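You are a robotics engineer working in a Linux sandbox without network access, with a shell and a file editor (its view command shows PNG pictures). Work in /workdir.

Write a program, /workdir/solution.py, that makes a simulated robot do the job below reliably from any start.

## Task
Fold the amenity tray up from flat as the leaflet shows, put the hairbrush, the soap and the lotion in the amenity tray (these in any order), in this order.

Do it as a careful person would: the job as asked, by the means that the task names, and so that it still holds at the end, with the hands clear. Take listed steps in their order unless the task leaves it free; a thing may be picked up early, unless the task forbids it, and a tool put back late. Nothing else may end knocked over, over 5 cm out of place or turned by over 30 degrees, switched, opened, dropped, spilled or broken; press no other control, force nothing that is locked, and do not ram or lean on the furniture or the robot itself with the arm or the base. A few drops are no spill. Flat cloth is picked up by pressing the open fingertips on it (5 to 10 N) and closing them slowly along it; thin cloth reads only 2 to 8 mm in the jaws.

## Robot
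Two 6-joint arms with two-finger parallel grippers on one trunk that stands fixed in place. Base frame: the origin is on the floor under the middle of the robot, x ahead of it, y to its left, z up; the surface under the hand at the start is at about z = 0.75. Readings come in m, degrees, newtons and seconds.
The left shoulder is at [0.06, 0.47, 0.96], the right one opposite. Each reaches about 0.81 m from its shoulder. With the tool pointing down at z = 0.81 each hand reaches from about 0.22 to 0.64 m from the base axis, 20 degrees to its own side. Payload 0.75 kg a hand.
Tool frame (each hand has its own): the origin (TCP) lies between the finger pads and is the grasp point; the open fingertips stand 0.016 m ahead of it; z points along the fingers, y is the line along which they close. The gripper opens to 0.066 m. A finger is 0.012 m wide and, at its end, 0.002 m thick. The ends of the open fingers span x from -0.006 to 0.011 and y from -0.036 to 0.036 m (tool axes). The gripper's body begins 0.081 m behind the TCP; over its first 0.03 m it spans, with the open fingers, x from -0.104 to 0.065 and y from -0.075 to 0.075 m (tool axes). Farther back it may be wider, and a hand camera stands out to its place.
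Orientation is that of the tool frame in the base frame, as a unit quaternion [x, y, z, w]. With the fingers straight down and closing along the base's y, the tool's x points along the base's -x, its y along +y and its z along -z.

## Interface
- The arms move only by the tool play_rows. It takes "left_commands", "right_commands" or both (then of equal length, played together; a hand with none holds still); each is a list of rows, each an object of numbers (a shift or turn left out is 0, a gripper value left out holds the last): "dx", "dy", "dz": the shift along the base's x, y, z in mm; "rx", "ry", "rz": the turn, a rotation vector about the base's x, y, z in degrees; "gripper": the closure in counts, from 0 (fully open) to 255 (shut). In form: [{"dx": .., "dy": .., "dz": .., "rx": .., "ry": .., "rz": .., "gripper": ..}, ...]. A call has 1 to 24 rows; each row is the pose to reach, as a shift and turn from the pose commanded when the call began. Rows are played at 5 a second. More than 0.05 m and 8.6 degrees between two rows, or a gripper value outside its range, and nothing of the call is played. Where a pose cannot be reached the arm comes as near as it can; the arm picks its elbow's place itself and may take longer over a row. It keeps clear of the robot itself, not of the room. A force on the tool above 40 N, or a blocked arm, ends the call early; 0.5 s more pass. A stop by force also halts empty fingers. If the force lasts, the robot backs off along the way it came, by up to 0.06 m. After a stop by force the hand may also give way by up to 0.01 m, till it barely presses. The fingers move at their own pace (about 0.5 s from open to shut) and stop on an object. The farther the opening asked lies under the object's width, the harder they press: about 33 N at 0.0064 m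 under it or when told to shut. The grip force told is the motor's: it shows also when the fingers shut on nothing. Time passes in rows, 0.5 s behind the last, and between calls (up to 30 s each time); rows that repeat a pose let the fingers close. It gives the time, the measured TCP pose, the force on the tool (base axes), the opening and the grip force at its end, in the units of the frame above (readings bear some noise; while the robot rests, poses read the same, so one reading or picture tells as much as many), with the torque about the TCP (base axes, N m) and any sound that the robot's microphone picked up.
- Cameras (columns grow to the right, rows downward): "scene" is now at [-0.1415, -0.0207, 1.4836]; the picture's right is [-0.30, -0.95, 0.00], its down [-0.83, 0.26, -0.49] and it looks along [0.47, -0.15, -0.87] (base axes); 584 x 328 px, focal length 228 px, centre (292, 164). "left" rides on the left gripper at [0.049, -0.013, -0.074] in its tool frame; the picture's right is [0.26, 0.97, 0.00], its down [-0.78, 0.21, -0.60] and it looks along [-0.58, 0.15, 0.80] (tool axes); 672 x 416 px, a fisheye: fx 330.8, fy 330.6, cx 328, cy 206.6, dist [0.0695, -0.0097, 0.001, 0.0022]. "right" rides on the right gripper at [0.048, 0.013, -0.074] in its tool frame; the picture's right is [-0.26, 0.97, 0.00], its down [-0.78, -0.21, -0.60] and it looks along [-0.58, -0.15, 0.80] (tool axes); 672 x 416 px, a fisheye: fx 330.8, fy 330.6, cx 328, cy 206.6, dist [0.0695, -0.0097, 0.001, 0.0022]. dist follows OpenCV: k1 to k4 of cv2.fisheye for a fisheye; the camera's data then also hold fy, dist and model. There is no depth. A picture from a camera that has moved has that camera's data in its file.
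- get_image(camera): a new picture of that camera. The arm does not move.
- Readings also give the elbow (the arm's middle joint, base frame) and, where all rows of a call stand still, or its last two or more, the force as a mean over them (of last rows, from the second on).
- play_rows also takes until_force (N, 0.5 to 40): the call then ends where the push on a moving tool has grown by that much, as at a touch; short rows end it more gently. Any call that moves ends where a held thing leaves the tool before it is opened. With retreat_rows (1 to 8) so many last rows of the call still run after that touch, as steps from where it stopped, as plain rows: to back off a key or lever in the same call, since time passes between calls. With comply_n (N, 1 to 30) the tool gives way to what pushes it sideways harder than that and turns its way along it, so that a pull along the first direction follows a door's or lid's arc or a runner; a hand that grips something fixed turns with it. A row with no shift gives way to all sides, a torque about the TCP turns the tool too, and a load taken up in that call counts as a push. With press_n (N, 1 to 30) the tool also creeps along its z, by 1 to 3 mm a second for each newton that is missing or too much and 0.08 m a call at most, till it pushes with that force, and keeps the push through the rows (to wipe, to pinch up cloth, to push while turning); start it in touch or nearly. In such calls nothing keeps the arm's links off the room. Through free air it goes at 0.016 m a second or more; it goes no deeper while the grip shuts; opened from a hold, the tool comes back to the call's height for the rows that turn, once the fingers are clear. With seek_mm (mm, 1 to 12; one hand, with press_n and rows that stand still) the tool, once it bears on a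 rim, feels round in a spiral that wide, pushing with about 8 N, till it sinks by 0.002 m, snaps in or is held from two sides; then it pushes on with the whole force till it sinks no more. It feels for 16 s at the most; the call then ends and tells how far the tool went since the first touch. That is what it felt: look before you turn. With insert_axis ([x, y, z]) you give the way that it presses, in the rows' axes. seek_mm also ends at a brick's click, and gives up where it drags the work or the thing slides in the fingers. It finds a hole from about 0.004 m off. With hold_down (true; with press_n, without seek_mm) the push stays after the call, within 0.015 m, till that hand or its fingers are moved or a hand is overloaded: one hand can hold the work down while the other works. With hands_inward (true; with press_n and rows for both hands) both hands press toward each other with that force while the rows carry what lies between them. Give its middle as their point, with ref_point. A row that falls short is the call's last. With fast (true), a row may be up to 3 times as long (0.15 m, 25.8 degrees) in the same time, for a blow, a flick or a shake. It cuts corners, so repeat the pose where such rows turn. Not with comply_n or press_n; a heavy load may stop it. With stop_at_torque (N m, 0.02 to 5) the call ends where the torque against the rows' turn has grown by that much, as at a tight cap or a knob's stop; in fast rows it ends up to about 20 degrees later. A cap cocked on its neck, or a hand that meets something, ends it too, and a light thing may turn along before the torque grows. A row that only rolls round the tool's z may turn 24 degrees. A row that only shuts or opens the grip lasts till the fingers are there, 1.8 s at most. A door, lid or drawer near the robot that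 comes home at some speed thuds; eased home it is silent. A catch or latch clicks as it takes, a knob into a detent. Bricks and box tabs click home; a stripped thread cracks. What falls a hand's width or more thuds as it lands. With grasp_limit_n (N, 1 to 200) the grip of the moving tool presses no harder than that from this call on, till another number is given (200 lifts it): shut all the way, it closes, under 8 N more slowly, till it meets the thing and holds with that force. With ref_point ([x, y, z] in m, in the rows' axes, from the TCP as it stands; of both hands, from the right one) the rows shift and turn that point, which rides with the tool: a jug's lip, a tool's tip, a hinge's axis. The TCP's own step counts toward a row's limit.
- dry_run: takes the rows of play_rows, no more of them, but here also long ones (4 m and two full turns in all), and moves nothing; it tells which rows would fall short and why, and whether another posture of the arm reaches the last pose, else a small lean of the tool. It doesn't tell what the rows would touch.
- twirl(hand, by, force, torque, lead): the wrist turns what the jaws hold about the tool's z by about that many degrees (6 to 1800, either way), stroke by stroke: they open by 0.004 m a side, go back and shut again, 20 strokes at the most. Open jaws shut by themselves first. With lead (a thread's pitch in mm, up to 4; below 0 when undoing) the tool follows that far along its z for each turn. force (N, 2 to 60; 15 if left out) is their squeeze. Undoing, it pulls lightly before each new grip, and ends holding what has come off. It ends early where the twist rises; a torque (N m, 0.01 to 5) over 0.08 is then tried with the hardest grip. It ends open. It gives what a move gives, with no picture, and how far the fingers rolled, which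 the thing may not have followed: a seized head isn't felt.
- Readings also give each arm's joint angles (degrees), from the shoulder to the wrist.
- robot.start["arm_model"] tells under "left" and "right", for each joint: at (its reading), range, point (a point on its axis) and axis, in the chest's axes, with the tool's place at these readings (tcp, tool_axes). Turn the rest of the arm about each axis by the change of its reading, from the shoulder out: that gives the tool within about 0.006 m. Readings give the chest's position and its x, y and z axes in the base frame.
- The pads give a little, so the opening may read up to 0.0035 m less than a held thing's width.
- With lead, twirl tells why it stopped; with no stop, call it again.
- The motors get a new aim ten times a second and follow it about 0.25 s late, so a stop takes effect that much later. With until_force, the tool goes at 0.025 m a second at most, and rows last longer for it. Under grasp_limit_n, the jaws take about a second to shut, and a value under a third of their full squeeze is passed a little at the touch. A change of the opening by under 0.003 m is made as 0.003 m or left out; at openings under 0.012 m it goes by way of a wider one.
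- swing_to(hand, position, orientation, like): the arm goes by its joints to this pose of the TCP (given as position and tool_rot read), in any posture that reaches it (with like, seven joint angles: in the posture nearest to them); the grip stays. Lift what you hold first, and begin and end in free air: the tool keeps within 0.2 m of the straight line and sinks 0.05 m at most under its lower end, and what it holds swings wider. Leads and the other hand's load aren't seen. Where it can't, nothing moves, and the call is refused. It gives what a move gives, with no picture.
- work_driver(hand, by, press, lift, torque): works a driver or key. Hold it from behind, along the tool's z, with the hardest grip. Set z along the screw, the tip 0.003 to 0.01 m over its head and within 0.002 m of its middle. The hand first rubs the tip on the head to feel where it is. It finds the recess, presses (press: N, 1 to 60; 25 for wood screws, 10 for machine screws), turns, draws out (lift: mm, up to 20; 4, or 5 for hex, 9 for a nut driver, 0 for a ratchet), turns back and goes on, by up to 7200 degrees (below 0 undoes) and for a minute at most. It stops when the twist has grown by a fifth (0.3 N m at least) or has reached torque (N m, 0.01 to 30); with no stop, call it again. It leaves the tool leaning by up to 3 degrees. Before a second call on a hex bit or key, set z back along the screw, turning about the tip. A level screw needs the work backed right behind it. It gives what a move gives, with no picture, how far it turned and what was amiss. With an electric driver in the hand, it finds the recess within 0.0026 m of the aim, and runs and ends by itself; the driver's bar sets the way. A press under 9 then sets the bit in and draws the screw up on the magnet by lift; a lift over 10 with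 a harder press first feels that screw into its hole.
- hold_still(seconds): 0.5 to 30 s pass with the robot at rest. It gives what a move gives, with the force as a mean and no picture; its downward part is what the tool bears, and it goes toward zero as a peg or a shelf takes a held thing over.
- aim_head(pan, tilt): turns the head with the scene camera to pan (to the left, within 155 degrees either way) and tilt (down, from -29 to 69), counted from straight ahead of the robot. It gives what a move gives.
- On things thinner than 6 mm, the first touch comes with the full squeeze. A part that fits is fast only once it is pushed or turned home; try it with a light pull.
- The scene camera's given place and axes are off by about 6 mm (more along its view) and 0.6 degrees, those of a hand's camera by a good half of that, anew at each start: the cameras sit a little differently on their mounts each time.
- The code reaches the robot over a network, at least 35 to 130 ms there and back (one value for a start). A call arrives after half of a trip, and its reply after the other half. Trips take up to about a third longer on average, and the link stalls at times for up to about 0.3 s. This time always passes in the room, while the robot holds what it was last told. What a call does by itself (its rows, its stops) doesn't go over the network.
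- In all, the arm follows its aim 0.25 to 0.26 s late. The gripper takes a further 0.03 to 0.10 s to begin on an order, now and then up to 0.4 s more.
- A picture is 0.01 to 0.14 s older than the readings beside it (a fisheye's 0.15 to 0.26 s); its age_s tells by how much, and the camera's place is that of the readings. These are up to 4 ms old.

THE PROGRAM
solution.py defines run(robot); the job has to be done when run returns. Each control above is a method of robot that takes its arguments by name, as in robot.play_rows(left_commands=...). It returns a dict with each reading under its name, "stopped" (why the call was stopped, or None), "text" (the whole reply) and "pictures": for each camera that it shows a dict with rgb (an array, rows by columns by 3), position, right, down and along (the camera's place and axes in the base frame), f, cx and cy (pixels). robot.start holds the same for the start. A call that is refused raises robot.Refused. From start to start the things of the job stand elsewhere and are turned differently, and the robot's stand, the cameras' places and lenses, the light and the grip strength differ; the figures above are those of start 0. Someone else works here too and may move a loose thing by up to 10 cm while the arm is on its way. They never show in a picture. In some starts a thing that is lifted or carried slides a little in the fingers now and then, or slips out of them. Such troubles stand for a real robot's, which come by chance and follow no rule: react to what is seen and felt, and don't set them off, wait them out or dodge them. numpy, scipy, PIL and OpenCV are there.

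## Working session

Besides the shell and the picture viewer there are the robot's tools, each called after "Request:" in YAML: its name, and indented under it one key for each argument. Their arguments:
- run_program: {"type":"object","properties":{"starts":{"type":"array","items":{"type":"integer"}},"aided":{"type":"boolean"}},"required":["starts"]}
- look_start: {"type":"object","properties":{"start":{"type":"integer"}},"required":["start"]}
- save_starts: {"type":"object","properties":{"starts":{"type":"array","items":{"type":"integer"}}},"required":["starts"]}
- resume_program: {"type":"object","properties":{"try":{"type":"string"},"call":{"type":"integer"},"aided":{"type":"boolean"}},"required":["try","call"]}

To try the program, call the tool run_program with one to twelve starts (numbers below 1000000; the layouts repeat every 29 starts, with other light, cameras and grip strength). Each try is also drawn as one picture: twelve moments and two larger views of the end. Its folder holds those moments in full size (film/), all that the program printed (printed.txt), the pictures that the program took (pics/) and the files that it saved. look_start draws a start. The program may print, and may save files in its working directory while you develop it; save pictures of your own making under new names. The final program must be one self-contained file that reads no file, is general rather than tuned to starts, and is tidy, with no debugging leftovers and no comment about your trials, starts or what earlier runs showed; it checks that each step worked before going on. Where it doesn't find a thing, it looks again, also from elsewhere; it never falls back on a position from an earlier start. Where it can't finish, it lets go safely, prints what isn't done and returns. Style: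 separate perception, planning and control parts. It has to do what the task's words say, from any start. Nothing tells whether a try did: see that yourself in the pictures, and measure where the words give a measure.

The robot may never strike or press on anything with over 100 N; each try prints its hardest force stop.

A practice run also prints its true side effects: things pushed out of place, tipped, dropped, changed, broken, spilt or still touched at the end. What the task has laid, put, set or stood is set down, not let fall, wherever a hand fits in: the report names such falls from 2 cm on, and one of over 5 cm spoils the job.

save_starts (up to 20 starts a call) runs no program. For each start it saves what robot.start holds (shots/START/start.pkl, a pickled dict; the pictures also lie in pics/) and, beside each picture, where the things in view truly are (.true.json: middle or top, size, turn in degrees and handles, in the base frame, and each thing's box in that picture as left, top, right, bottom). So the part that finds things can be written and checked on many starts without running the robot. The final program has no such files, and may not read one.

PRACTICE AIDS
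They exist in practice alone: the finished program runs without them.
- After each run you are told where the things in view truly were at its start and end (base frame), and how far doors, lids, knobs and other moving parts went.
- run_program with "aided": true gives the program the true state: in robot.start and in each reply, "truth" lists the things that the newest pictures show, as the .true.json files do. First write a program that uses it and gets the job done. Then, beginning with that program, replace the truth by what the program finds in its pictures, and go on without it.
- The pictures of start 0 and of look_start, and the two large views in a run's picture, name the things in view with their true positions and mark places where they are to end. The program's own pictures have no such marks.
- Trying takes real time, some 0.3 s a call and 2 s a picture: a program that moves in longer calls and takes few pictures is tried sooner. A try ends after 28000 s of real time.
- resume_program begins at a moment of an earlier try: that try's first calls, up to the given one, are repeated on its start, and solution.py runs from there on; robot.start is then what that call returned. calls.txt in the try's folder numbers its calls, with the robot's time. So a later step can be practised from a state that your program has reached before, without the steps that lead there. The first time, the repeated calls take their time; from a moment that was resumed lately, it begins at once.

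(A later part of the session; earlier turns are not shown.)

```bash
cd /workdir; cat dev/p1_geometry.py dev/p2_tray.py dev/p5_control.py
```

```text
"""Folds the roll-end amenity tray and packs the hairbrush, the soap and the lotion into it.

Lengths are in millimetres and angles in degrees, except at the robot's interface.
"""
import itertools
import re
from dataclasses import dataclass, field, replace

import cv2
import numpy as np
from scipy.ndimage import map_coordinates
from scipy.optimize import least_squares
from scipy.spatial.transform import Rotation

# ======================================================================================
# Geometry
# ======================================================================================

X, Y, Z = np.eye(3)


def vec(*values):
    return np.array(values, float)


def unit(v):
    v = np.asarray(v, float)
    return v / (np.linalg.norm(v, axis=-1, keepdims=True) + 1e-12)


def sind(angle):
    return np.sin(np.radians(angle))


def cosd(angle):
    return np.cos(np.radians(angle))


def bearing(x, y):
    return np.degrees(np.arctan2(y, x))


def wrap(angle, period=360.0):
    return (angle + period / 2) % period - period / 2


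def turn(rotation_vector):
    """The matrix of a rotation vector."""
    return cv2.Rodrigues(np.radians(np.asarray(rotation_vector, float)))[0]


def turn_of(matrix):
    """The rotation vector of a matrix."""
    return Rotation.from_matrix(matrix).as_rotvec(degrees=True)


def axes_from(z, x):
    """Axes with the given z, and with x as near to the given one as it can be."""
    z = unit(z)
    x = unit(x - z * np.dot(x, z))
    return np.column_stack([x, np.cross(z, x), z])


class Pose:
    """A rigid placement: axes R and origin p."""

    def __init__(self, R=None, p=(0, 0, 0)):
        self.R = np.eye(3) if R is None else R
        self.p = np.array(p, float)

    @staticmethod
    def level(x, y, z, yaw):
        return Pose(turn(Z * yaw), (x, y, z))

    @staticmethod
    def about(point, rotation_vector):
        R = turn(rotation_vector)
        return Pose(R, point - R @ point)

    def __matmul__(self, other):
        return Pose(self.R @ other.R, self.R @ other.p + self.p)

    def __call__(self, points):
        return np.asarray(points, float) @ self.R.T + self.p

    def inverse(self):
        return Pose(self.R.T, -self.R.T @ self.p)

    def shifted(self, by):
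        return Pose(self.R, self.p + by)

    def nudged(self, step):
        """Shifted by step[:3] and turned about its own origin by step[3:6]."""
        return Pose(turn(step[3:6]) @ self.R, self.p + step[:3])

    def step_to(self, other):
        return np.r_[other.p - self.p, turn_of(other.R @ self.R.T)]

    @property
    def yaw(self):
        return bearing(self.R[0, 0], self.R[1, 0])


# ======================================================================================
# Models of the robot
# ======================================================================================

JOINTS = [0, 1, 3, 4, 5, 6]
TIP_AHEAD = 16.0
FULL_OPENING = 66.0
TOOL_IN_LINK = np.array([[0, 0, 1], [0, 1, 0], [-1, 0, 0]], float)


@dataclass
class Chain:
    """An arm's kinematics. Poses are those of the tool's axes at the fingertips."""
    sense: float
    shoulder: Pose
    lengths: np.ndarray
    zero: np.ndarray
    limits: np.ndarray

    @staticmethod
    def from_model(model, chest):
        points = (np.array(model["point"]) + chest) * 1000
        tcp = (np.array(model["tcp"]) + chest) * 1000
        upper, fore, hand = points[3] - points[1], points[5] - points[3], tcp - points[5]
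        lean = bearing(upper[2], np.dot(upper, np.cross(model["axis"][1], Z))) - model["at"][1]
        lengths = np.linalg.norm([upper, fore, hand], axis=1) + [0, 0, TIP_AHEAD]
        return Chain(np.sign(model["axis"][0][2]), Pose(p=points[1]), lengths,
                     vec(0, lean, -90 - lean, 0, 0, 0), np.array(model["range"])[JOINTS])

    def links(self, joints):
        """The fingertips' pose, and each joint's axis and a point on it."""
        q = joints + self.zero
        s = self.sense
        waist = self.shoulder.R @ turn(Z * s * q[0])
        elbow = self.shoulder.p + waist @ vec(sind(q[1]), 0, cosd(q[1])) * self.lengths[0]
        forearm = waist @ turn(Y * (q[1] + q[2])) @ turn(X * s * q[3])
        wrist = elbow + forearm[:, 0] * self.lengths[1]
        hand = forearm @ turn(Y * q[4]) @ turn(X * s * q[5])
        axes = [s * waist[:, 2], waist[:, 1], waist[:, 1], s * forearm[:, 0], forearm[:, 1], s * hand[:, 0]]
        points = [self.shoulder.p, self.shoulder.p, elbow, wrist, wrist, wrist]
        return Pose(hand @ TOOL_IN_LINK, wrist + hand[:, 0] * self.lengths[2]), np.array(axes), np.array(points)

    def pose(self, joints):
        return self.links(joints)[0]

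    def solve(self, pose):
        """The joint angles for a pose, elbow up; an arm that falls short comes out straight."""
        local = self.shoulder.inverse() @ pose
        wrist = local.p - local.R[:, 2] * self.lengths[2]
        a, b = self.lengths[:2]
        span = np.clip(np.linalg.norm(wrist), 100, a + b - 1e-6)
        heading = bearing(wrist[0], wrist[1])
        rise = bearing(np.hypot(wrist[0], wrist[1]), wrist[2])
        lean = 90 - rise - np.degrees(np.arccos((a * a + span * span - b * b) / (2 * a * span)))
        pitch = np.degrees(np.arccos((b * b + span * span - a * a) / (2 * b * span))) - rise
        M = (turn(Z * heading) @ turn(Y * pitch)).T @ local.R @ TOOL_IN_LINK.T
        bend = np.degrees(np.arccos(np.clip(M[0, 0], -1, 1)))
        s = self.sense
        return vec(s * heading, lean, pitch - lean, s * bearing(-M[2, 0], M[1, 0]), bend,
                   s * bearing(M[0, 2], M[0, 1])) - self.zero

    def spare_reach(self, pose):
        wrist = pose.p - pose.R[:, 2] * self.lengths[2]
        return self.lengths[:2].sum() - np.linalg.norm(wrist - self.shoulder.p)

    def reaches(self, pose, margin=0.0):
        joints = self.solve(pose)
        room = np.minimum(joints - self.limits[:, 0], self.limits[:, 1] - joints)
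        return self.spare_reach(pose) > 2 + margin and room.min() > 2.5 + margin / 2 and joints[4] > 6 + margin / 2

    def way(self, start, goal):
        """Poses on the straight line to the goal, turned as the joints would turn the tool."""
        first, last = self.solve(start), self.solve(goal)
        count = int(max(np.abs(last - first).max() / 5.5, np.linalg.norm(goal.p - start.p) / 28)) + 1
        poses = []
        for share in np.arange(1, count + 1) / count:
            by_joints = self.pose(first + share * (last - first))
            straight = Pose(by_joints.R, start.p + share * (goal.p - start.p))
            poses.append(straight)
            outward = unit(straight.p - straight.R[:, 2] * self.lengths[2] - self.shoulder.p)
            straight.p -= outward * max(0.0, min(15.0, self.spare_reach(by_joints)) - self.spare_reach(straight))
        return poses[:-1] + [goal]

    def loads(self, joints):
        """The joints' torques from gravity (N m), and their torques per newton at the fingertips."""
        tip, axes, points = self.links(joints)
        shoulder, elbow, wrist = points[1:4]
        masses = [(1, 0.80, (shoulder + 2 * elbow) / 3), (2, 0.32, 0.65 * elbow + 0.35 * wrist),
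                  (3, 0.41, 0.15 * elbow + 0.85 * wrist), (4, 0.12, wrist + 45 * tip.R[:, 2]),
                  (5, 0.65, tip((-8, 0, -126)))]
        gravity = np.zeros(6)
        for link, mass, centre in masses:
            lever = (centre - points) / 1000
            torque = 9.81 * mass * (lever[:, 0] * axes[:, 1] - lever[:, 1] * axes[:, 0])
            gravity[:link + 1] += torque[:link + 1]
        return gravity, np.cross(axes, tip.p - points) / 1000

    def corrected(self, errors):
        """The chain with errors of its joints' zeros (6), its mounting (5) and its two long links."""
        return replace(self, zero=self.zero + errors[:6],
                       shoulder=self.shoulder.nudged(np.r_[errors[6:11], 0]),
                       lengths=self.lengths + np.r_[errors[11:13], 0])


SAG_PER_NM = vec(0, 0.158, 0.160, 0.75, 0.5, 0)
GIVE_PER_NM = vec(0.17, 0.165, 0.165, 0.72, 0.72, 0.72)
FRICTION = vec(0.19, 0.16, 0.37, 0.16, 0.09, 0.29)
FRICTION_PER_NM = vec(0, 0.076, 0.02, 0, 0, 0)

# A finger in the fingertips' frame; its y counts from half the opening.
TIP_FROM, TIP_TO, TIP_THICKNESS = -1.7, 8.1, 2.0
FINGER_EDGES = [((8.1, 2.05, 0), (16.4, 19.55, -40.5), 0.08, 0.9),
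                ((8.1, 0.05, 0), (-1.7, 0.05, 0), 0.25, 0.75),
                ((-1.7, 0.05, 0), (-21.6, 5.6, -55.5), 0.05, 0.95)]
FINGER_SECTIONS = [(0, -1.7, 8.1, 0, 2), (-40, -16, 16.4, 4, 19.5), (-52, -21, 19.5, 4, 22),
                   (-62, -24, 30, 2, 22), (-74, -27, 31, 2, 22)]


def box_corners(xs, ys, zs):
    return np.array(list(itertools.product(xs, ys, zs)), float)


def finger_pieces(opening):
    """The corners of the convex pieces that make up both fingers."""
    rings = [box_corners((x0, x1), (y0 + opening / 2, y1 + opening / 2), (z,))
             for z, x0, x1, y0, y1 in FINGER_SECTIONS]
    return [np.vstack(pair) * (1, side, 1) for side in (1, -1) for pair in zip(rings, rings[1:])]


# ======================================================================================
# Model of the tray
# ======================================================================================
# Its frame lies on the table under the middle of its floor, with x along its length.

CARD = 3.0
WALL_HINGE, WALL_EDGE = 59.0, 107.2
EAR_HINGE, EAR_EDGE = 95.0, 150.3
OUTER_HINGE, TOP_HINGE, INNER_HINGE, INNER_EDGE = 98.3, 146.3, 153.2, 199.8
SIDES = (1, -1)


@dataclass
class Panel:
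    parent: object
    hinge: np.ndarray
    outward: np.ndarray
    outline: np.ndarray


def blank_panels():
    """The panels of the flat blank, each after the one that it hangs on."""
    def mirrored(half):
        return np.array(half + [(x, -y) for x, y in half[::-1]])

    def hinge(x, y):
        return vec(x, y, CARD / 2)

    wall = np.array([(-EAR_HINGE, WALL_HINGE), (-EAR_HINGE, WALL_EDGE),
                     (EAR_HINGE, WALL_EDGE), (EAR_HINGE, WALL_HINGE)])
    ear = np.array([(EAR_HINGE, 63), (EAR_HINGE, 105.2), (125.1, 103.3),
                    (EAR_EDGE, 89.3), (EAR_EDGE, 67), (144, 63)])
    outer = mirrored([(OUTER_HINGE, 60.3), (142, 60.3), (TOP_HINGE, 56.7)])
    top = mirrored([(TOP_HINGE, 56.7), (INNER_HINGE, 56.3)])
    inner = mirrored([(INNER_HINGE, 56.3), (INNER_EDGE, 53.4)])
    panels = {"floor": Panel(None, None, None, mirrored([(-OUTER_HINGE, WALL_HINGE), (OUTER_HINGE, WALL_HINGE)]))}
    for side in SIDES:
        panels["wall", side] = Panel("floor", hinge(0, side * WALL_HINGE), side * Y, wall * (1, side))
        for end in SIDES:
            panels["ear", end, side] = Panel(("wall", side), hinge(end * EAR_HINGE, 0), end * X, ear * (end, side))
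    for end in SIDES:
        panels["outer", end] = Panel("floor", hinge(end * OUTER_HINGE, 0), end * X, outer * (end, 1))
        panels["top", end] = Panel(("outer", end), hinge(end * TOP_HINGE, 0), end * X, top * (end, 1))
        panels["inner", end] = Panel(("top", end), hinge(end * INNER_HINGE, 0), end * X, inner * (end, 1))
    return panels


PANELS = blank_panels()
CREASES = list(PANELS)[1:]


def rim_samples():
    """Points along the panels' cut edges: panel, place, the edge's outward normal, the face's normal."""
    samples = []
    for index, panel in enumerate(PANELS.values()):
        middle = panel.outline.mean(axis=0)
        for a, b in zip(panel.outline, np.roll(panel.outline, -1, axis=0)):
            length, along = np.linalg.norm(b - a), unit(b - a)
            normal = vec(-along[1], along[0])
            normal *= np.sign(normal @ (a - middle))
            for x, y in a + np.arange(4, length - 3.5, 3.0)[:, None] * along:
                if not (abs(x) > INNER_EDGE - 1 and 17 < abs(y) < 46):
                    samples += [(index, x, y, 0, *normal, 0, -1), (index, x, y, CARD, *normal, 0, 1)]
    table = np.array(samples)
    return table[:, 0].astype(int), table[:, 1:4], table[:, 4:7], table[:, 7:8] * Z


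RIM_PANEL, RIM_PLACE, RIM_OUTWARD, RIM_FACE = rim_samples()


@dataclass
class Tray:
    """Where the tray lies and how far each crease is folded."""
    pose: Pose
    folds: dict = field(default_factory=lambda: dict.fromkeys(CREASES, 0.0))

    def panel_poses(self):
        poses = {"floor": self.pose}
        for name in CREASES:
            panel = PANELS[name]
            axis = vec(panel.outward[1], -panel.outward[0], 0)
            poses[name] = poses[panel.parent] @ Pose.about(panel.hinge, axis * self.folds[name])
        return poses

    def prisms(self):
        """The corners of each panel in the base frame: those of its lower face, then of its upper one."""
        return {name: pose([(x, y, z) for z in (0, CARD) for x, y in PANELS[name].outline])
                for name, pose in self.panel_poses().items()}

    def rims(self, which=slice(None)):
        """Places, edge normals and face normals of the rim samples in the base frame."""
        poses = self.panel_poses().values()
        R = np.array([pose.R for pose in poses])[RIM_PANEL[which]]
        p = np.array([pose.p for pose in poses])[RIM_PANEL[which]]
        place, outward, face = (np.einsum("nij,nj->ni", R, v[which]) for v in (RIM_PLACE, RIM_OUTWARD, RIM_FACE))
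        return place + p, outward, face

    def with_folds(self, changes):
        return Tray(self.pose, {**self.folds, **changes})

    def slid(self, dx, dy, dyaw):
        return Tray(self.pose.nudged(vec(dx, dy, 0, 0, 0, dyaw)), self.folds)


# ======================================================================================
# Control
# ======================================================================================

ROW_KEYS = ("dx", "dy", "dz", "rx", "ry", "rz")
MAX_ROWS = 24
TIP_TO_TCP = Pose(p=(0, 0, -TIP_AHEAD))


class Setback(Exception):
    """A step did not go as planned."""


@dataclass
class Waypoint:
    """A pose of the fingertips, with the opening and the force that they are to exert there."""
    pose: Pose
    opening: float = None
    push: np.ndarray = field(default_factory=lambda: np.zeros(3))


class Arm:
    """One arm's state, and the commands that take it to true poses in spite of sag and friction."""

    def __init__(self, name, start):
        self.name = name
        chest = np.round(start["chest position"], 3)
        self.nominal = self.chain = Chain.from_model(start["arm_model"][name], chest)
        self.read(start)
        self.nominal_mount = self.mount = self.reported.inverse() @ reported_camera(start["pictures"][name])
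        self.commanded = self.reported
        self.aim = Waypoint(self.pose, self.opening)
        self.slack = np.zeros(6)

    def read(self, reply):
        R = Rotation.from_quat(reply[self.name + "_tool_rot"]).as_matrix()
        self.reported = Pose(R, np.array(reply[self.name + "_position"]) * 1000 + TIP_AHEAD * R[:, 2])
        self.joints = self.nominal.solve(self.reported)
        self.opening = reply[self.name + "_gripper_width"] * 1000
        self.force = np.array(reply[self.name + "_wrist_force"])

    @property
    def pose(self):
        return self.chain.pose(self.joints)

    def command_for(self, waypoint):
        """The pose to command for the next waypoint, which becomes the arm's aim."""
        joints = self.chain.solve(waypoint.pose)
        self.slack = np.clip(self.slack + (joints - self.chain.solve(self.aim.pose)) / 0.04, -1, 1)
        self.aim = waypoint
        gravity, per_newton = self.nominal.loads(joints)
        friction = (FRICTION + FRICTION_PER_NM * np.abs(gravity)) * self.slack
        return self.nominal.pose(joints - SAG_PER_NM * gravity + friction + GIVE_PER_NM * (per_newton @ waypoint.push))

    def resume_from_readings(self):
        """Estimates the commanded pose after a call that did not reach its last row."""
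        self.aim = Waypoint(self.pose, self.aim.opening)
        self.commanded = self.command_for(self.aim)

    def rows_for(self, waypoints):
        origin = self.commanded @ TIP_TO_TCP
        rows = []
        for waypoint in waypoints:
            self.commanded = self.command_for(waypoint)
            row = dict(zip(ROW_KEYS, map(float, origin.step_to(self.commanded @ TIP_TO_TCP))))
            row["gripper"] = int(round(255 * np.clip(1 - waypoint.opening / FULL_OPENING, 0, 1)))
            rows.append(row)
        return rows

    def steps_along(self, waypoints, stride):
        """Waypoints no farther apart than the stride, from the present aim on."""
        steps, last = [], self.aim
        for goal in waypoints:
            goal = replace(goal, opening=last.opening if goal.opening is None else goal.opening)
            way = last.pose.step_to(goal.pose)
            length = np.linalg.norm(way[:3]) + 1.3 * np.linalg.norm(goal.push - last.push)
            count = int(np.ceil(max(length / max(stride, 1.0), np.linalg.norm(way[3:]) / min(6.0, stride), 1)))
            for share in np.arange(1, count + 1) / count:
                steps.append(Waypoint(last.pose.nudged(way * share), last.opening + share * (goal.opening - last.opening),
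                                      last.push + share * (goal.push - last.push)))
            last = goal
        return steps


class Rig:
    """The robot's arms and cameras."""

    def __init__(self, robot):
        self.robot = robot
        self.left, self.right = self.arms = [Arm(name, robot.start) for name in ("left", "right")]
        self.reply = robot.start

    def take(self, reply):
        self.reply = reply
        for arm in self.arms:
            arm.read(reply)

    def swing(self, arm, pose):
        """Goes to a pose in free air by an absolute command, which makes the commanded pose known."""
        arm.commanded = arm.command_for(Waypoint(pose, arm.aim.opening))
        tcp = arm.commanded @ TIP_TO_TCP
        self.take(self.robot.swing_to(hand=arm.name, position=(tcp.p / 1000).tolist(),
                                      orientation=Rotation.from_matrix(tcp.R).as_quat().tolist()))

    def travel(self, arm, pose, opening=None):
        """Goes to a pose through free air, turning the wrist the way that its joints allow."""
        path = [Waypoint(step, opening) for step in arm.chain.way(arm.aim.pose, pose)]
        self.move(arm, *path, stride=30.0)

    def move(self, arm, *waypoints, stride=20.0):
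        self.move_together({arm: waypoints}, stride)

    def move_together(self, paths, stride=20.0):
        steps = {arm: arm.steps_along([w if isinstance(w, Waypoint) else Waypoint(w) for w in path], stride)
                 for arm, path in paths.items()}
        for arm, path in steps.items():
            if not all(arm.chain.reaches(step.pose) for step in path):
                raise Setback(f"the {arm.name} arm cannot follow the path")
        length = max(map(len, steps.values()))
        steps = {arm: path + path[-1:] * (length - len(path)) for arm, path in steps.items()}
        done = 0
        while done < length:
            rows = {arm.name + "_commands": arm.rows_for(path[done:done + MAX_ROWS]) for arm, path in steps.items()}
            self.take(self.robot.play_rows(**rows))
            stop = self.reply["stopped"]
            if "out of reach" in self.reply["text"]:
                raise Setback("a pose was out of reach")
            if not stop:
                done += MAX_ROWS
                continue
            for arm in steps:
                arm.commanded = arm.reported
                arm.aim = Waypoint(arm.pose, arm.aim.opening)
            row = re.search(r"row (\d+)", stop)
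            if "left the tool" not in stop or not row:
                raise Setback(stop)
            done += int(row.group(1))

    def grip(self, arm, opening):
        self.move(arm, *[replace(arm.aim, opening=opening)] * 2)

    def look(self, arm):
        picture = self.robot.get_image(camera=arm.name)["pictures"][arm.name]
        view = View(picture, arm.pose @ arm.mount)
        view.hide([arm.pose(piece) for piece in finger_pieces(arm.opening)], 3)
        return view
```

```bash
cd /workdir; cat dev/aid.py dev/prim.py dev/x26.py; cat dev/build.py last.sh pics.sh
```

```text
# ---------------- dev helpers ----------------
import pickle, base64, zlib, traceback, time
np.set_printoptions(precision=1, suppress=True, linewidth=200)
GAUGE=[Pose()];LOG=[];VIEWS=[];TRUTH={}
def say(*a): LOG.append(' '.join(f'{x:.1f}' if isinstance(x,float) else str(x) for x in a))
TN={('wall',1):'back wall',('wall',-1):'front wall'}
for _e,_n in((1,'right'),(-1,'left')):
    TN.update({('ear',_e,1):_n+' back ear',('ear',_e,-1):_n+' front ear',('outer',_e):_n+' outer wall',('top',_e):_n+' wall top',('inner',_e):_n+' inner wall'})
def true_tray(T,like=None):
    if 'amenity tray' not in T: return None
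    t=T['amenity tray'];tray=Tray(Pose.level(t['centre'][0]*1000,t['centre'][1]*1000,750,t['yaw']))
    tray=tray.with_folds({k:T['amenity tray '+n]['now'] if 'amenity tray '+n in T else np.nan for k,n in TN.items()})
    A=[0j];B=[complex(*t['centre'][:2])*1000];P=Tray(Pose(),{k:np.nan_to_num(v) for k,v in tray.folds.items()}).panel_poses()
    for k,n in TN.items():
        par=PANELS[k].parent;ok=True
        while par!='floor': ok&=np.isfinite(tray.folds[par]);par=PANELS[par].parent
        if 'amenity tray '+n in T and ok:
            A.append(complex(*P[k](PANELS[k].hinge+(Y*83.7*k[2] if k[0]=='ear' else 0))[:2]));B.append(complex(*T['amenity tray '+n]['pivot'][:2])*1000)
    A=np.array(A);B=np.array(B);a=np.angle(((B-B.mean())*np.conj(A-A.mean())).sum()+3000*np.exp(1j*np.radians(t['yaw'])));c=B.mean()-A.mean()*np.exp(1j*a)
    tray.pose=Pose.level(c.real,c.imag,750,np.degrees(a))
    if like is not None and abs(wrap(like.yaw-tray.pose.yaw))>90:
        tray=Tray(tray.pose@Pose.level(0,0,0,180),{k:tray.folds[(k[0],*[-v for v in k[1:]])] for k in CREASES})
    if like is not None: tray.pose=GAUGE[0]@tray.pose
    tray.tilt=t.get('tilt');tray.z=t['centre'][2]*1000
    return tray
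def show(t):
    if t is None: return 'none'
    f=lambda *k:'%.0f'%t.folds[k]
    return f"[{t.pose.p[0]:.1f} {t.pose.p[1]:.1f} {t.pose.yaw:.1f}{' tilt %s'%t.tilt if getattr(t,'tilt',0) else ''}] W {f('wall',1)},{f('wall',-1)} "+' '.join(f"{'+' if e>0 else '-'}(e {f('ear',e,1)},{f('ear',e,-1)} o {f('outer',e)},{f('top',e)},{f('inner',e)})" for e in SIDES)
class Spy:
    def __init__(s,robot,n=0): s.r=robot;s.start=robot.start;s.Refused=robot.Refused;s.n=n;s.note(robot.start)
    def note(s,r):
        if r.get('truth') is not None: TRUTH.clear();TRUTH.update({t['name']:t for t in r['truth']})
    def __getattr__(s,k):
        if k.startswith('__'): raise AttributeError(k)
        def f(**kw):
            s.n+=1;r=getattr(s.r,k)(**kw);s.note(r)
            extra=[l for l in r['text'].split('\n') if not l.startswith(('clock','left_','right_','chest','head','left joints','right joints','taken','every row'))]
            if extra: say(f'  #{s.n}',' | '.join(extra)[:260])
            return r
        return f
def snap(rig,cam,tag=''):
    if cam=='scene': p=rig.robot.get_image(camera='scene')['pictures']['scene'];v=View(p,reported_camera(p))
    else: v=rig.look(getattr(rig,cam))
    cv2.imwrite(f'v{rig.robot.n:04d}_{tag}.png',v.rgb[...,::-1]);return v
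def status(rig,tray,tag,arm=None):
    t=true_tray(TRUTH,tray.pose);s=''
    if arm:
        inv=(t or tray).pose.inverse();s=f' tip {inv(arm.pose((3.2,0,0)))} err {inv.R@(arm.pose.p-arm.aim.pose.p)} F {inv.R@arm.force} w {arm.opening:.1f}'
    say(f'#{rig.robot.n}',tag,show(t)+s);return t
def plain(o):
    if isinstance(o,dict): return {k:plain(v) for k,v in o.items()}
    if isinstance(o,(list,tuple)): return type(o)(plain(v) for v in o)
    if type(o).__name__ in globals() and hasattr(o,'__dict__'): return {'__c':type(o).__name__,**{k:plain(v) for k,v in vars(o).items() if k not in('robot','smooth','teal')}}
    return o
def fancy(o):
    if isinstance(o,dict):
        d={k:fancy(v) for k,v in o.items()}
        if '__c' in d:
            x=object.__new__(globals()[d.pop('__c')]);x.__dict__.update(d)
            if isinstance(x,Rig): x.arms=[x.left,x.right]
            return x
        return d
    if isinstance(o,(list,tuple)): return type(o)(fancy(v) for v in o)
    return o
def checkpoint(rig,**kw):
    rig.reply={k:v for k,v in rig.reply.items() if k!='pictures'}
    pickle.dump(plain(dict(rig=rig,n=rig.robot.n,G=GAUGE[0],**kw)),open(f'cp{rig.robot.n}.pkl','wb'));say('checkpoint',rig.robot.n)
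def restore(robot):
    d=fancy(pickle.loads(zlib.decompress(base64.b64decode(STATE))));robot.n=d['n'];d['rig'].robot=robot;GAUGE[0]=d.get('G',GAUGE[0]);return d
def run(robot):
    try: experiment(Spy(robot))
    except Exception: say(traceback.format_exc()[-900:])
    open('log.txt','w').write('\n'.join(LOG)+'\n')
    if VIEWS: pickle.dump(VIEWS,open('views.pkl','wb'))
def gauge(tray):
    GAUGE[0]=Pose();GAUGE[0]=tray.pose@true_tray(TRUTH,tray.pose).pose.inverse()
def aided_calibration(rig,tray):
    S=[];FF={}
    for arm,s in((rig.left,1),(rig.right,-1)):
        rig.swing(arm,Pose(axes_from(-Z,-X),(290,330*s,990)))
    for arm,s in((rig.left,1),(rig.right,-1)):
        out=unit((tray.pose.p-arm.chain.shoulder.p)*(1,1,0));V=[]
        for roll,lean,side,d in((0,5,0,260),(-60,20,15,240),(-110,30,0,270),(0,15,25,230),(60,20,-15,240),(110,30,0,270)):
            for extra in range(0,30,3):
                R=axes_from(-Z+out*np.tan(np.radians(lean+extra))+np.cross(Z,out)*np.tan(np.radians(side)),turn(Z*roll)@-out)
                p=Pose(R,tray.pose.p-R@unit(vec(-0.35,0.13*s,0.9))*d-R@arm.mount.p)
                if arm.chain.spare_reach(p)>20:break
            rig.travel(arm,p);v=rig.look(arm);V.append(v);o=locate_camera(v,tray)
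            if o: S.append(Sighting(arm.name,arm.joints,0,tray.pose,*o))
            else: say('no fit',arm.name,roll)
        FF[arm.name]=locate_mount(V,arm.mount,arm.opening)
        rig.travel(arm,Pose(axes_from(-Z,-X),(290,250*s,950)))
    t=time.time();ch,mo,lies=calibrate({a.name:a.nominal for a in rig.arms},{a.name:a.nominal_mount for a in rig.arms},FF,S)
    say('calib',time.time()-t,'tray err',tray.pose.step_to(lies[0]))
    for a in rig.arms:
        a.chain,a.mount=ch[a.name],mo[a.name];a.aim=replace(a.aim,pose=a.pose);say(a.name,a.chain.zero-a.nominal.zero,a.nominal_mount.step_to(a.mount),a.nominal_mount.step_to(FF[a.name][0]))
    return Tray(lies[0])
def tool(T,point,z,x,at=(3.2,0,0)):
    R=axes_from(np.array(z,float),np.array(x,float));return T@Pose(R,point-R@np.array(at,float))
def leanz(*pairs): return unit(-Z-sum(np.array(d,float)*np.tan(np.radians(a)) for d,a in pairs))
def TT(tray): return true_tray(TRUTH,tray.pose)
class Jaw:
    """section across a crease; finger A is anchored, B works"""
    def __init__(s,arm,T,h,out,xd,lean=0):
        s.arm,s.T,s.h,s.out,s.xd,s.lean=arm,T,h,out,xd,lean;s.N=0
    def pose(s,dA,phi,w,hh=0):
        d=s.out*cosd(phi)+Z*sind(phi);z=s.out*sind(phi)-Z*cosd(phi)
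        R=axes_from(z*cosd(s.lean)-s.xd*sind(s.lean),s.xd)
        return s.T@Pose(R,s.h-s.out*dA+Z*(3+hh)+d*w/2-R[:,0]*(3.2 if s.lean==0 else 8.1 if s.lean<0 else -1.7))
    def tips(s):
        a=s.arm;t=[s.T.inverse()(a.pose((3.2,k*a.opening/2,0)))-s.h for k in SIDES]
        return sorted([vec(p@s.out,p[2]) for p in t],key=lambda p:p[0])
def press_to(rig,J,wp,target=23):
    J.N=float(np.clip(J.N+np.clip(target-J.arm.force[2],-8,8),0,40))
def lever(rig,J,tray,key,r,th0,phi1,dA,fresh=True):
    L=J.arm;phi0=-3
    W=lambda dA,phi,w,cmd:Waypoint(J.pose(dA,phi,w),cmd,-J.N*Z)
    def rep(tag):
        t=TT(tray);A,B=J.tips();say(f'  {tag} ang',*[t.folds[k] for k in key],'A',A,'B',B,f'w {L.opening:.1f} G',rig.reply['left_grasp_force'],f'N {J.N:.0f} F',J.T.R.T@L.force,J.T.step_to(t.pose)[[0,1,5]])
    if fresh:
        rig.travel(L,J.pose(dA,phi0,66,75),66);rig.move(L,J.pose(dA,phi0,66,8));rig.move(L,J.pose(dA,phi0,66),stride=3);snap(rig,'left')
    J.N=27;rig.move(L,W(dA,phi0,66,66),stride=10)
    reach=r*cosd(th0)-0.1*r*sind(th0);w=reach+dA
    rig.move(L,W(dA,phi0,w,w-4));J.N=36 if th0<5 else 28;rig.move(L,W(dA-2,phi0,w-2,w-9));rep('shut')
    dA=L.opening-reach;e=r*sind(th0-phi0)-dA*sind(phi0)
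    def width(phi):
        rel=np.degrees(np.arcsin(np.clip((e+dA*sind(phi))/r,-1,1)));return r*cosd(rel)+dA*cosd(phi)-0.1*e
    last=phi0;cmd=L.opening-6.5
    for phi in [0,4]+list(np.linspace(4,phi1,int(phi1/11)+1)[1:]):
        J.N=(42 if phi<20 else 33) if th0<5 else 28;rig.move(L,*[W(dA,p,width(p),cmd if th0<5 else width(phi)-6) for p in np.linspace(last,phi,max(2,int((phi-last)/2.5)+1))[1:]]);last=phi;rep(f'phi {phi:.0f}')
    w=width(phi1);rig.move(L,W(dA,phi1,w+2,w+3),stride=30);J.N=5;rig.move(L,W(dA,phi1,w+6,w+6),W(dA,phi1,66,66))
    J.N=0;dA=15;rig.move(L,Waypoint(L.aim.pose.shifted(Z*3)),Waypoint(J.pose(dA,phi0,66,3)),W(dA,phi0,66,66));rep('back');return dA
def stand(rig,J,tray,key,dA,over):
    L=J.arm;W=lambda dA,phi,w,cmd,hh=0:Waypoint(J.pose(dA,phi,w,hh),cmd,-J.N*Z)
    def rep(tag):
        t=TT(tray);A,B=J.tips();say(f'  {tag} ang',t.folds[key],'A',A,'B',B,f'w {L.opening:.1f} G',rig.reply['left_grasp_force'],f'N {J.N:.0f} F',J.T.R.T@L.force,'M',J.T.R.T@np.array(rig.reply['left_moment'])*100,J.T.step_to(t.pose)[[0,1,5]],t.tilt)
    dA=10;J.N=22;rig.move(L,W(dA,0,66,66),stride=6)
    for ws in((56,48,42),(38,34,30),(26,22,18),(14,10)):
        rig.move(L,*[W(dA,0,w,w-3) for w in ws]);rep(f'close {ws[-1]}')
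    J.N=0;rig.move(L,W(5,0,10,10,2),W(5,0,10,10,8));rig.move(L,*[W(1.5,0,3,0,8)]*3);rep('pinch')
    P=J.pose(1.5,0,3,8);ax=J.T.R@np.cross(J.out,Z);c=J.T(J.h+Z*1.5)
    for a in over:
        rig.move(L,Waypoint(Pose.about(c,ax*a)@P,0,-3*Z),stride=4);rep(f'over {a}')
    rig.grip(L,30);rep('open');rig.move(L,Waypoint(P.shifted(Z*70)));snap(rig,'left');status(rig,tray,'off')
def contact_w(dA,phi,th,r=48.2):
    d=vec(cosd(phi),sind(phi));n=vec(-sind(phi),cosd(phi))
    q=np.linspace(0,r,200)[:,None]*vec(cosd(th),sind(th))+1.5*vec(sind(th),-cosd(th))+vec(dA,-1.5)
    h=q@n;ok=h>=min(0,h.max());return (q@d-0.1*h)[ok].max()
def stroke(rig,J,tray,key,dA,path,N=22,r=48.2,sq=lambda th:3+th/50,fresh=True,chunk=5):
    """path: list of (theta,phi)"""
    L=J.arm;W=lambda phi,w,cmd,hh=0:Waypoint(J.pose(dA,phi,w,hh),cmd,-J.N*Z)
    def rep(tag):
        t=TT(tray);A,B=J.tips();say(f'  {tag} ang',*[t.folds[k] for k in key],'A',A,'B',B,f'w {L.opening:.1f} G',rig.reply['left_grasp_force'],f'F',J.T.R.T@L.force,J.T.step_to(t.pose)[[0,1,5]],t.tilt)
    phi0=path[0][1];J.N=0
    if fresh: rig.travel(L,J.pose(dA,phi0,66,75),66);snap(rig,'left')
    rig.move(L,W(phi0,66,66,8));rig.move(L,W(phi0,66,66),stride=3);J.N=N;rig.move(L,W(phi0,66,66),stride=8);rep('down')
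    pts=[]
    for (a,p),(b,q) in zip(path,path[1:]):
        n=int(max(abs(b-a)/5,abs(q-p)/3))+1;pts+=[(a+(b-a)*k/n,p+(q-p)*k/n) for k in range(1,n+1)]
    w=contact_w(dA,phi0,path[0][0],r);rig.move(L,W(phi0,w,w-sq(0)));rep('shut')
    for i in range(0,len(pts),chunk):
        rig.move(L,*[W(p,w,max(0,w-sq(a))) for a,p in pts[i:i+chunk] for w in [contact_w(dA,p,a,r)]]);a,p=pts[i:i+chunk][-1];rep(f'th {a:.0f} phi {p:.0f} w {contact_w(dA,p,a,r):.1f}')
    w0=L.opening;rig.move(L,*[W(p,w,w+2) for w in np.linspace(w0,64,9)[1:]]);rep('open')
    J.N=0;rig.move(L,W(p,66,66,3),W(phi0,66,66,3));rep('back')
def first(rig,J,tray,key,path,r=48.2,fresh=True,chunk=6):
    L=J.arm;dA=15;W=lambda phi,w,cmd,hh=0:Waypoint(J.pose(dA,phi,w,hh),cmd,-J.N*Z)
    def rep(tag):
        t=TT(tray);A,B=J.tips();say(f'  {tag} ang',*[t.folds[k] for k in key],'A',A,'B',B,f'w {L.opening:.1f} G',rig.reply['left_grasp_force'],f'N {J.N:.0f} F',J.T.R.T@L.force,J.T.step_to(t.pose)[[0,1,5]],t.tilt)
    phi0=-3;J.N=0
    if fresh: rig.travel(L,J.pose(dA,phi0,66,75),66);snap(rig,'left')
    rig.move(L,W(phi0,66,66,8));rig.move(L,W(phi0,66,66),stride=3);J.N=27;rig.move(L,W(phi0,66,66),stride=10)
    w=r+dA;rig.move(L,W(phi0,w,w-4));J.N=36;dA-=2;rig.move(L,W(phi0,w-2,w-9));rep('shut')
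    dA=L.opening-r+0.7;cmd=L.opening-6.5;rows=[]
    pts=[]
    for (a,p),(b,q) in zip(path,path[1:]):
        n=int(max(abs(b-a)/5,abs(q-p)/2.5))+1;pts+=[(a+(b-a)*k/n,p+(q-p)*k/n) for k in range(1,n+1)]
    for i in range(0,len(pts),chunk):
        rows=[]
        for a,p in pts[i:i+chunk]:
            J.N=np.interp(p,[-3,0,14,26],[38,41,41,22]);w=contact_w(dA,p,a,r)-0.7;rows.append(W(p,w,max(0,min(cmd,w-3.5))))
        rig.move(L,*rows);rep(f'th {a:.0f} phi {p:.0f} w {w:.1f}')
    J.N=16;w0=L.opening;rig.move(L,*[W(p,w,w+2) for w in np.linspace(w0,64,7)[1:]]);rep('open')
    J.N=0;rig.move(L,W(p,66,66,3),W(0,66,66,3));rep('back')
def fold(rig,J,tray,key,th0,r=48.2,top=134,phimax=46,fresh=False,chunk=6):
    L=J.arm;dA=min(40,63.5-r*cosd(th0)-1.5*sind(th0));W=lambda phi,w,cmd,hh=0:Waypoint(J.pose(dA,phi,w,hh),cmd,-J.N*Z)
    def rep(tag):
        t=TT(tray);A,B=J.tips();say(f'  {tag} ang',*[t.folds[k] for k in key],'A',A,'B',B,f'w {L.opening:.1f} G',rig.reply['left_grasp_force'],f'N {J.N:.0f} F',J.T.R.T@L.force,J.T.step_to(t.pose)[[0,1,5]],t.tilt)
    flat=th0<6;phi0=-3 if th0<25 else 0;J.N=0
    if fresh: rig.travel(L,J.pose(dA,phi0,66,75),66);snap(rig,'left')
    rig.move(L,W(phi0,66,66,8));rig.move(L,W(phi0,66,66),stride=3);J.N=27 if th0<30 else 20;rig.move(L,W(phi0,66,66),stride=10)
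    w=contact_w(dA,phi0,th0,r)
    if flat:
        rig.move(L,W(phi0,w,w-4));J.N=36;dA-=2;rig.move(L,W(phi0,w-2,w-9));dA=L.opening-r+0.7;cmd=L.opening-6.5
    else: rig.move(L,W(phi0,w,w-3.5));cmd=99
    rep('shut');e=r*sind(th0-phi0)-dA*sind(phi0);pts=[];p=phi0;a=th0
    while a-p<38 and p<phimax:
        p+=2.5;a=p+np.degrees(np.arcsin((e+dA*sind(p))/r));pts.append((a,p))
    if a-p>=36:
        pe=float(np.interp(dA,[18,36],[42,33]));a1=min(top,pe+84+max(0,dA-18)*1.0);n=int((a1-a)/4)+1
        pts+=[(b,min(pe,max(p,b-42)) if pe>p else p) for b in np.linspace(a,a1,n+1)[1:]]
    for i in range(0,len(pts),chunk):
        rows=[]
        for a,p in pts[i:i+chunk]:
            J.N=np.interp(p,[-3,0,14,30],[38,41,41,24]) if flat else np.interp(a-th0,[0,30],[27 if th0<30 else 20,21]);w=contact_w(dA,p,a,r)-0.5;rows.append(W(p,w,max(0,min(cmd,w-3.5-max(0,a-110)/10))))
        rig.move(L,*rows);rep(f'th {a:.0f} phi {p:.0f} w {w:.1f}')
    w0=L.opening;J.N=14;rig.move(L,W(p,w0+1,w0+1),stride=30);J.N=0;rig.move(L,W(p,w0+4,w0+4,1),*[W(p,w,w,2) for w in np.linspace(w0+4,66,int((66-w0)/8)+2)[1:]]);rep('open')
    rig.move(L,W(0,66,66,3));rep('back')
def hold(rig,T,x,lean=35,N=20):
    R=rig.right;P=lambda h:tool(T,vec(x,0,3+h),leanz((-X,lean)),-X,at=(8.1,0,0))
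    rig.travel(R,P(110),0);rig.move(R,P(10));rig.move(R,P(0),stride=4);rig.move(R,Waypoint(P(0),0,-N*Z),stride=8)
def ear(rig,tray,side,wall,top=135,rho=32):
    L=rig.left;T=TT(tray).pose
    h=vec(95,side*(59+26*cosd(wall)),22)
    P=lambda a,up=0:tool(T,h+rho*(X*cosd(a)-side*Y*sind(a))+Z*up,-Z,-X)
    rig.travel(L,P(-45,70),0);rig.move(L,P(-45))
    for a0,a1 in((-45,45),(45,top-21)):
        rig.move(L,*[P(a) for a in np.linspace(a0,a1,9)[1:]]);status(rig,tray,f'ear {a1}',L)
    rig.move(L,P(top-45),P(top-80),P(top-80,60));status(rig,tray,'done',L)
def rollpose(T,x,z,psi,w,y=0,xd=Y):
    return tool(T,vec(x+w/2*cosd(psi),y,z-w/2*sind(psi)),leanz((X,psi)),xd)
def ear(rig,tray,side,wall=82,top=140,s=28,r=22,flip=1):
    L=rig.left;T=TT(tray).pose
    def P(a,up=0,wl=wall):
        u=vec(0,side*cosd(wl),sind(wl));n=vec(0,-side*sind(wl),cosd(wl));e=X*cosd(a)+n*sind(a)
        return tool(T,vec(95,side*59,1.5)+u*(r+up)+e*s,-u,e*flip)
    rig.travel(L,P(0,70),66);rig.move(L,P(0));rig.move(L,Waypoint(P(0),0),Waypoint(P(0),0),Waypoint(P(0),0));status(rig,tray,"pinch",L)
    for a0,a1 in((0,top),(top,95)):
        rig.move(L,*[P(a) for a in np.linspace(a0,a1,int(abs(a1-a0)/5.5)+2)[1:]]);status(rig,tray,f'ear {a1}',L)
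        if a1==top: rig.take(rig.robot.hold_still(seconds=12))
    rig.grip(L,25);rig.move(L,P(95,60));status(rig,tray,'done',L)
def hold(rig,T,x,lean=35,N=20):
    R=rig.right;P=lambda h:tool(T,vec(x,0,3+h),leanz((-X,lean)),-X,at=(8.1,0,0))
    rig.travel(R,P(110),40);rig.move(R,P(10));rig.move(R,P(0),stride=4);rig.move(R,Waypoint(P(0),40,-N*Z),stride=8)
def hold(rig,T,x,lean=35,N=20):
    R=rig.right;P=lambda h:tool(T,vec(x,0,3+h),leanz((-X,lean)),-Y)
    rig.travel(R,P(110),0);rig.move(R,P(10));rig.move(R,P(0),stride=4);rig.move(R,Waypoint(P(0),0,-N*Z),stride=8)
def overbend(rig,J,tray,key,th0,top=150,hold=20,r=48.2,fresh=True):
    L=J.arm;dA=min(40,63.5-r*cosd(th0)-1.5*sind(th0));W=lambda phi,w,cmd,hh=0:Waypoint(J.pose(dA,phi,w,hh),cmd,-J.N*Z)
    def rep(tag):
        t=TT(tray);A,B=J.tips();say(f'  {tag} ang',t.folds[key],t.folds['ear',1,key[1]],'A',A,'B',B,f'w {L.opening:.1f} G',rig.reply['left_grasp_force'],f'N {J.N:.0f} F',J.T.R.T@L.force,J.T.step_to(t.pose)[[0,1,5]],t.tilt)
    J.N=0
    if fresh: rig.travel(L,J.pose(dA,0,66,75),66);snap(rig,'left')
    rig.move(L,W(0,66,66,8));rig.move(L,W(0,66,66),stride=3);J.N=20;rig.move(L,W(0,66,66),stride=10)
    for a0,a1 in((th0,125),(125,138),(138,144),(144,top)):
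        rows=[]
        for a in np.linspace(a0,a1,int((a1-a0)/3)+2)[1:]:
            p=np.interp(a,[th0,125,145],[0,36,42]);J.N=np.interp(a,[115,145],[20,33]);w=contact_w(dA,p,a,r)-0.5;rows.append(W(p,w,max(0,w-np.interp(a,[110,145],[3.5,9]))))
        rig.move(L,*rows);rep(f'th {a:.0f} phi {p:.0f} w {w:.1f}')
    rig.take(rig.robot.hold_still(seconds=hold));rep('held')
    w0=L.opening;J.N=14;rig.move(L,W(p,w0,w0),stride=30);J.N=8;rig.move(L,*[W(q,w,w+1) for a in np.linspace(135,85,8) for q in [np.interp(a,[85,135],[18,40])] for w in [contact_w(dA,q,a,r)+2]])
    J.N=0;rig.move(L,W(15,66,66,3),W(0,66,66,3),W(0,66,66,75));rep('back')
def carry(rig,tray,side,goal,dyaw,lift=4,x=0,wall=90):
    L=rig.left;T=TT(tray).pose
    for sx in SIDES:
        G=lambda h:tool(Pose(),vec(x,side*59,26+h),-Z,sx*X)
        TS=[Pose.level(*(T.p+(goal-T.p)*min(1,2*s)),T.yaw+dyaw*s) for s in np.linspace(0,1,int(abs(dyaw)/5)+3)]
        js=[L.chain.solve(t@G(0))[5] for t in TS]
        if np.abs(js).max()<170 and np.abs(np.diff(js)).max()<30: break
    say('carry',sx,js[0],js[-1])
    rig.travel(L,T@G(70),40);rig.move(L,T@G(0));rig.grip(L,0);status(rig,tray,'pinch',L)
    n=len(TS)//4+1
    for i in range(0,len(TS),n):
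        rig.move(L,*[t@G(lift) for t in TS[i:i+n]]);tray=Tray(TS[i:i+n][-1]);status(rig,tray,'turn',L)
    rig.move(L,TS[-1]@G(0));rig.grip(L,30);rig.move(L,TS[-1]@G(80));snap(rig,'left');status(rig,tray,'up',L)
    return tray
def end_all(rig,tray):
    L,R=rig.left,rig.right;T=TT(tray).pose
    rig.travel(L,tool(T,vec(130,0,130),-Z,-X),40)
    hold(rig,T,-45);status(rig,tray,'held',R)
    for side in SIDES: ear(rig,tray,side,flip=-side,wall=89,top=146)
    checkpoint(rig,tray=tray)
def flap_point(o,t,i,s):
    d=lambda a:vec(cosd(a),0,sind(a));a=o+t+i;n=vec(sind(a),0,-cosd(a))
    return vec(98.3,0,1.5)+48*d(o)+6.9*d(o+t)+s*d(a)+1.5*n,n
ROLL=[(10,0,50,17,45,0,1.5),(25,0,42,14,45,0,1.5),(45,0,38,13,45,0,1.5),(65,0,37,12,42,4,1.5),(80,0,36,12,38,12,1.5),(90,0,38,12,34,20,2),(90,15,52,12,30,26,5),(90,30,52,12,28,26,5),(90,45,52,13,26,27,5),(90,60,52,14,25,27,5),(90,75,52,16,23,26,4),(90,90,58,21,18,24,4),(90,90,70,27,11,21,3),(90,90,80,33,5,16,3),(90,90,90,38,0,10,3)]
def roll_way(T,o,t,i,s,psi,w,f):
    P,n=flap_point(o,t,i,s);lead=np.interp(o+t+i,[160,200],[2,0]);P=P+lead*vec(cosd(psi),0,-sind(psi))
    return Waypoint(rollpose(T,P[0],P[2],psi,w),w,T.R@(-n*f*(1,1,1) if o+t+i<200 else vec(0,0,-f)))
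def iron(rig,tray,secs=8):
    L=rig.left;T=TT(tray).pose
    rig.travel(L,rollpose(T,215,80,45,0),0)
    rig.move(L,rollpose(T,215,6,45,0),rollpose(T,185,6,45,0))
    for x,z,fx,fz in [(165,24,0,0),(154,37,-1,0),(140,59,-1,0),(122,70,-2,0),(102,68,-2,-1),(86,58,-3,-4),(77,49,-3,-10),(73,44,-5,-18),(70,38,-6,-24)]:
        rig.move(L,Waypoint(rollpose(T,x,z,45,0),0,T.R@vec(fx,0,fz)),stride=7)
        if x<110: status(rig,tray,str((x,z)),L)
    rig.take(rig.robot.hold_still(seconds=secs))
    rig.move(L,rollpose(T,72,45,45,0),rollpose(T,90,75,45,0),rollpose(T,115,100,45,0),stride=12);status(rig,tray,'off',L)
def experiment(robot):
    d=restore(robot);rig,tray=d['rig'],d['tray'];L,R=rig.left,rig.right
    snap(rig,'left');iron(rig,tray);checkpoint(rig,tray=tray);T=TT(tray).pose
    path=[(125,100,40,48),(112,60,40,48),(90,62,40,48),(64,64,38,46),(58,52,24,46),(60,40,15,42),(65,30,10,36),(73,21,6,28),(81,16,3,20),(86,13,0,14),(90,12,0,10),(90,12,0,6)]
    for k,r in enumerate(path):
        rig.move(L,Waypoint(rollpose(T,*r),r[3]),stride=7);status(rig,tray,str(r),L)
        if k in(7,): checkpoint(rig,tray=tray)
    snap(rig,'left');rig.grip(L,0);status(rig,tray,'shut',L);checkpoint(rig,tray=tray)
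    rig.move(L,Waypoint(L.aim.pose,0));rig.grip(L,40);status(rig,tray,'open',L);rig.move(L,L.aim.pose.shifted(Z*80));snap(rig,'left');status(rig,tray,'up',L);checkpoint(rig,tray=tray)
import sys,glob,base64,zlib
src=''.join(open(f).read() for f in sorted(glob.glob('/workdir/dev/p[0-9]*.py')))
if len(sys.argv)>1:
    src+=open('/workdir/dev/aid.py').read()+''.join(open(f'/workdir/dev/{e}.py').read() for e in sys.argv[1].split(','))
    if len(sys.argv)>2: src+='\nSTATE=%r\n'%base64.b64encode(zlib.compress(open(sys.argv[2],'rb').read()))
src=src.rstrip()+'\n'
compile(src,'solution.py','exec');open('/workdir/solution.py','w').write(src)
#!/bin/bash
d=$(ls -d /workdir/runs/* | tail -1); echo $d; cat $d/log.txt
#!/bin/bash
# pics.sh [cols scale glob dir]
d=${4:-$(ls -d /workdir/runs/* | tail -1)}; python3 /workdir/tmp/mont.py /workdir/tmp/m.png ${1:-3} ${2:-0.7} $(eval ls $d/${3:-v*.png})
```

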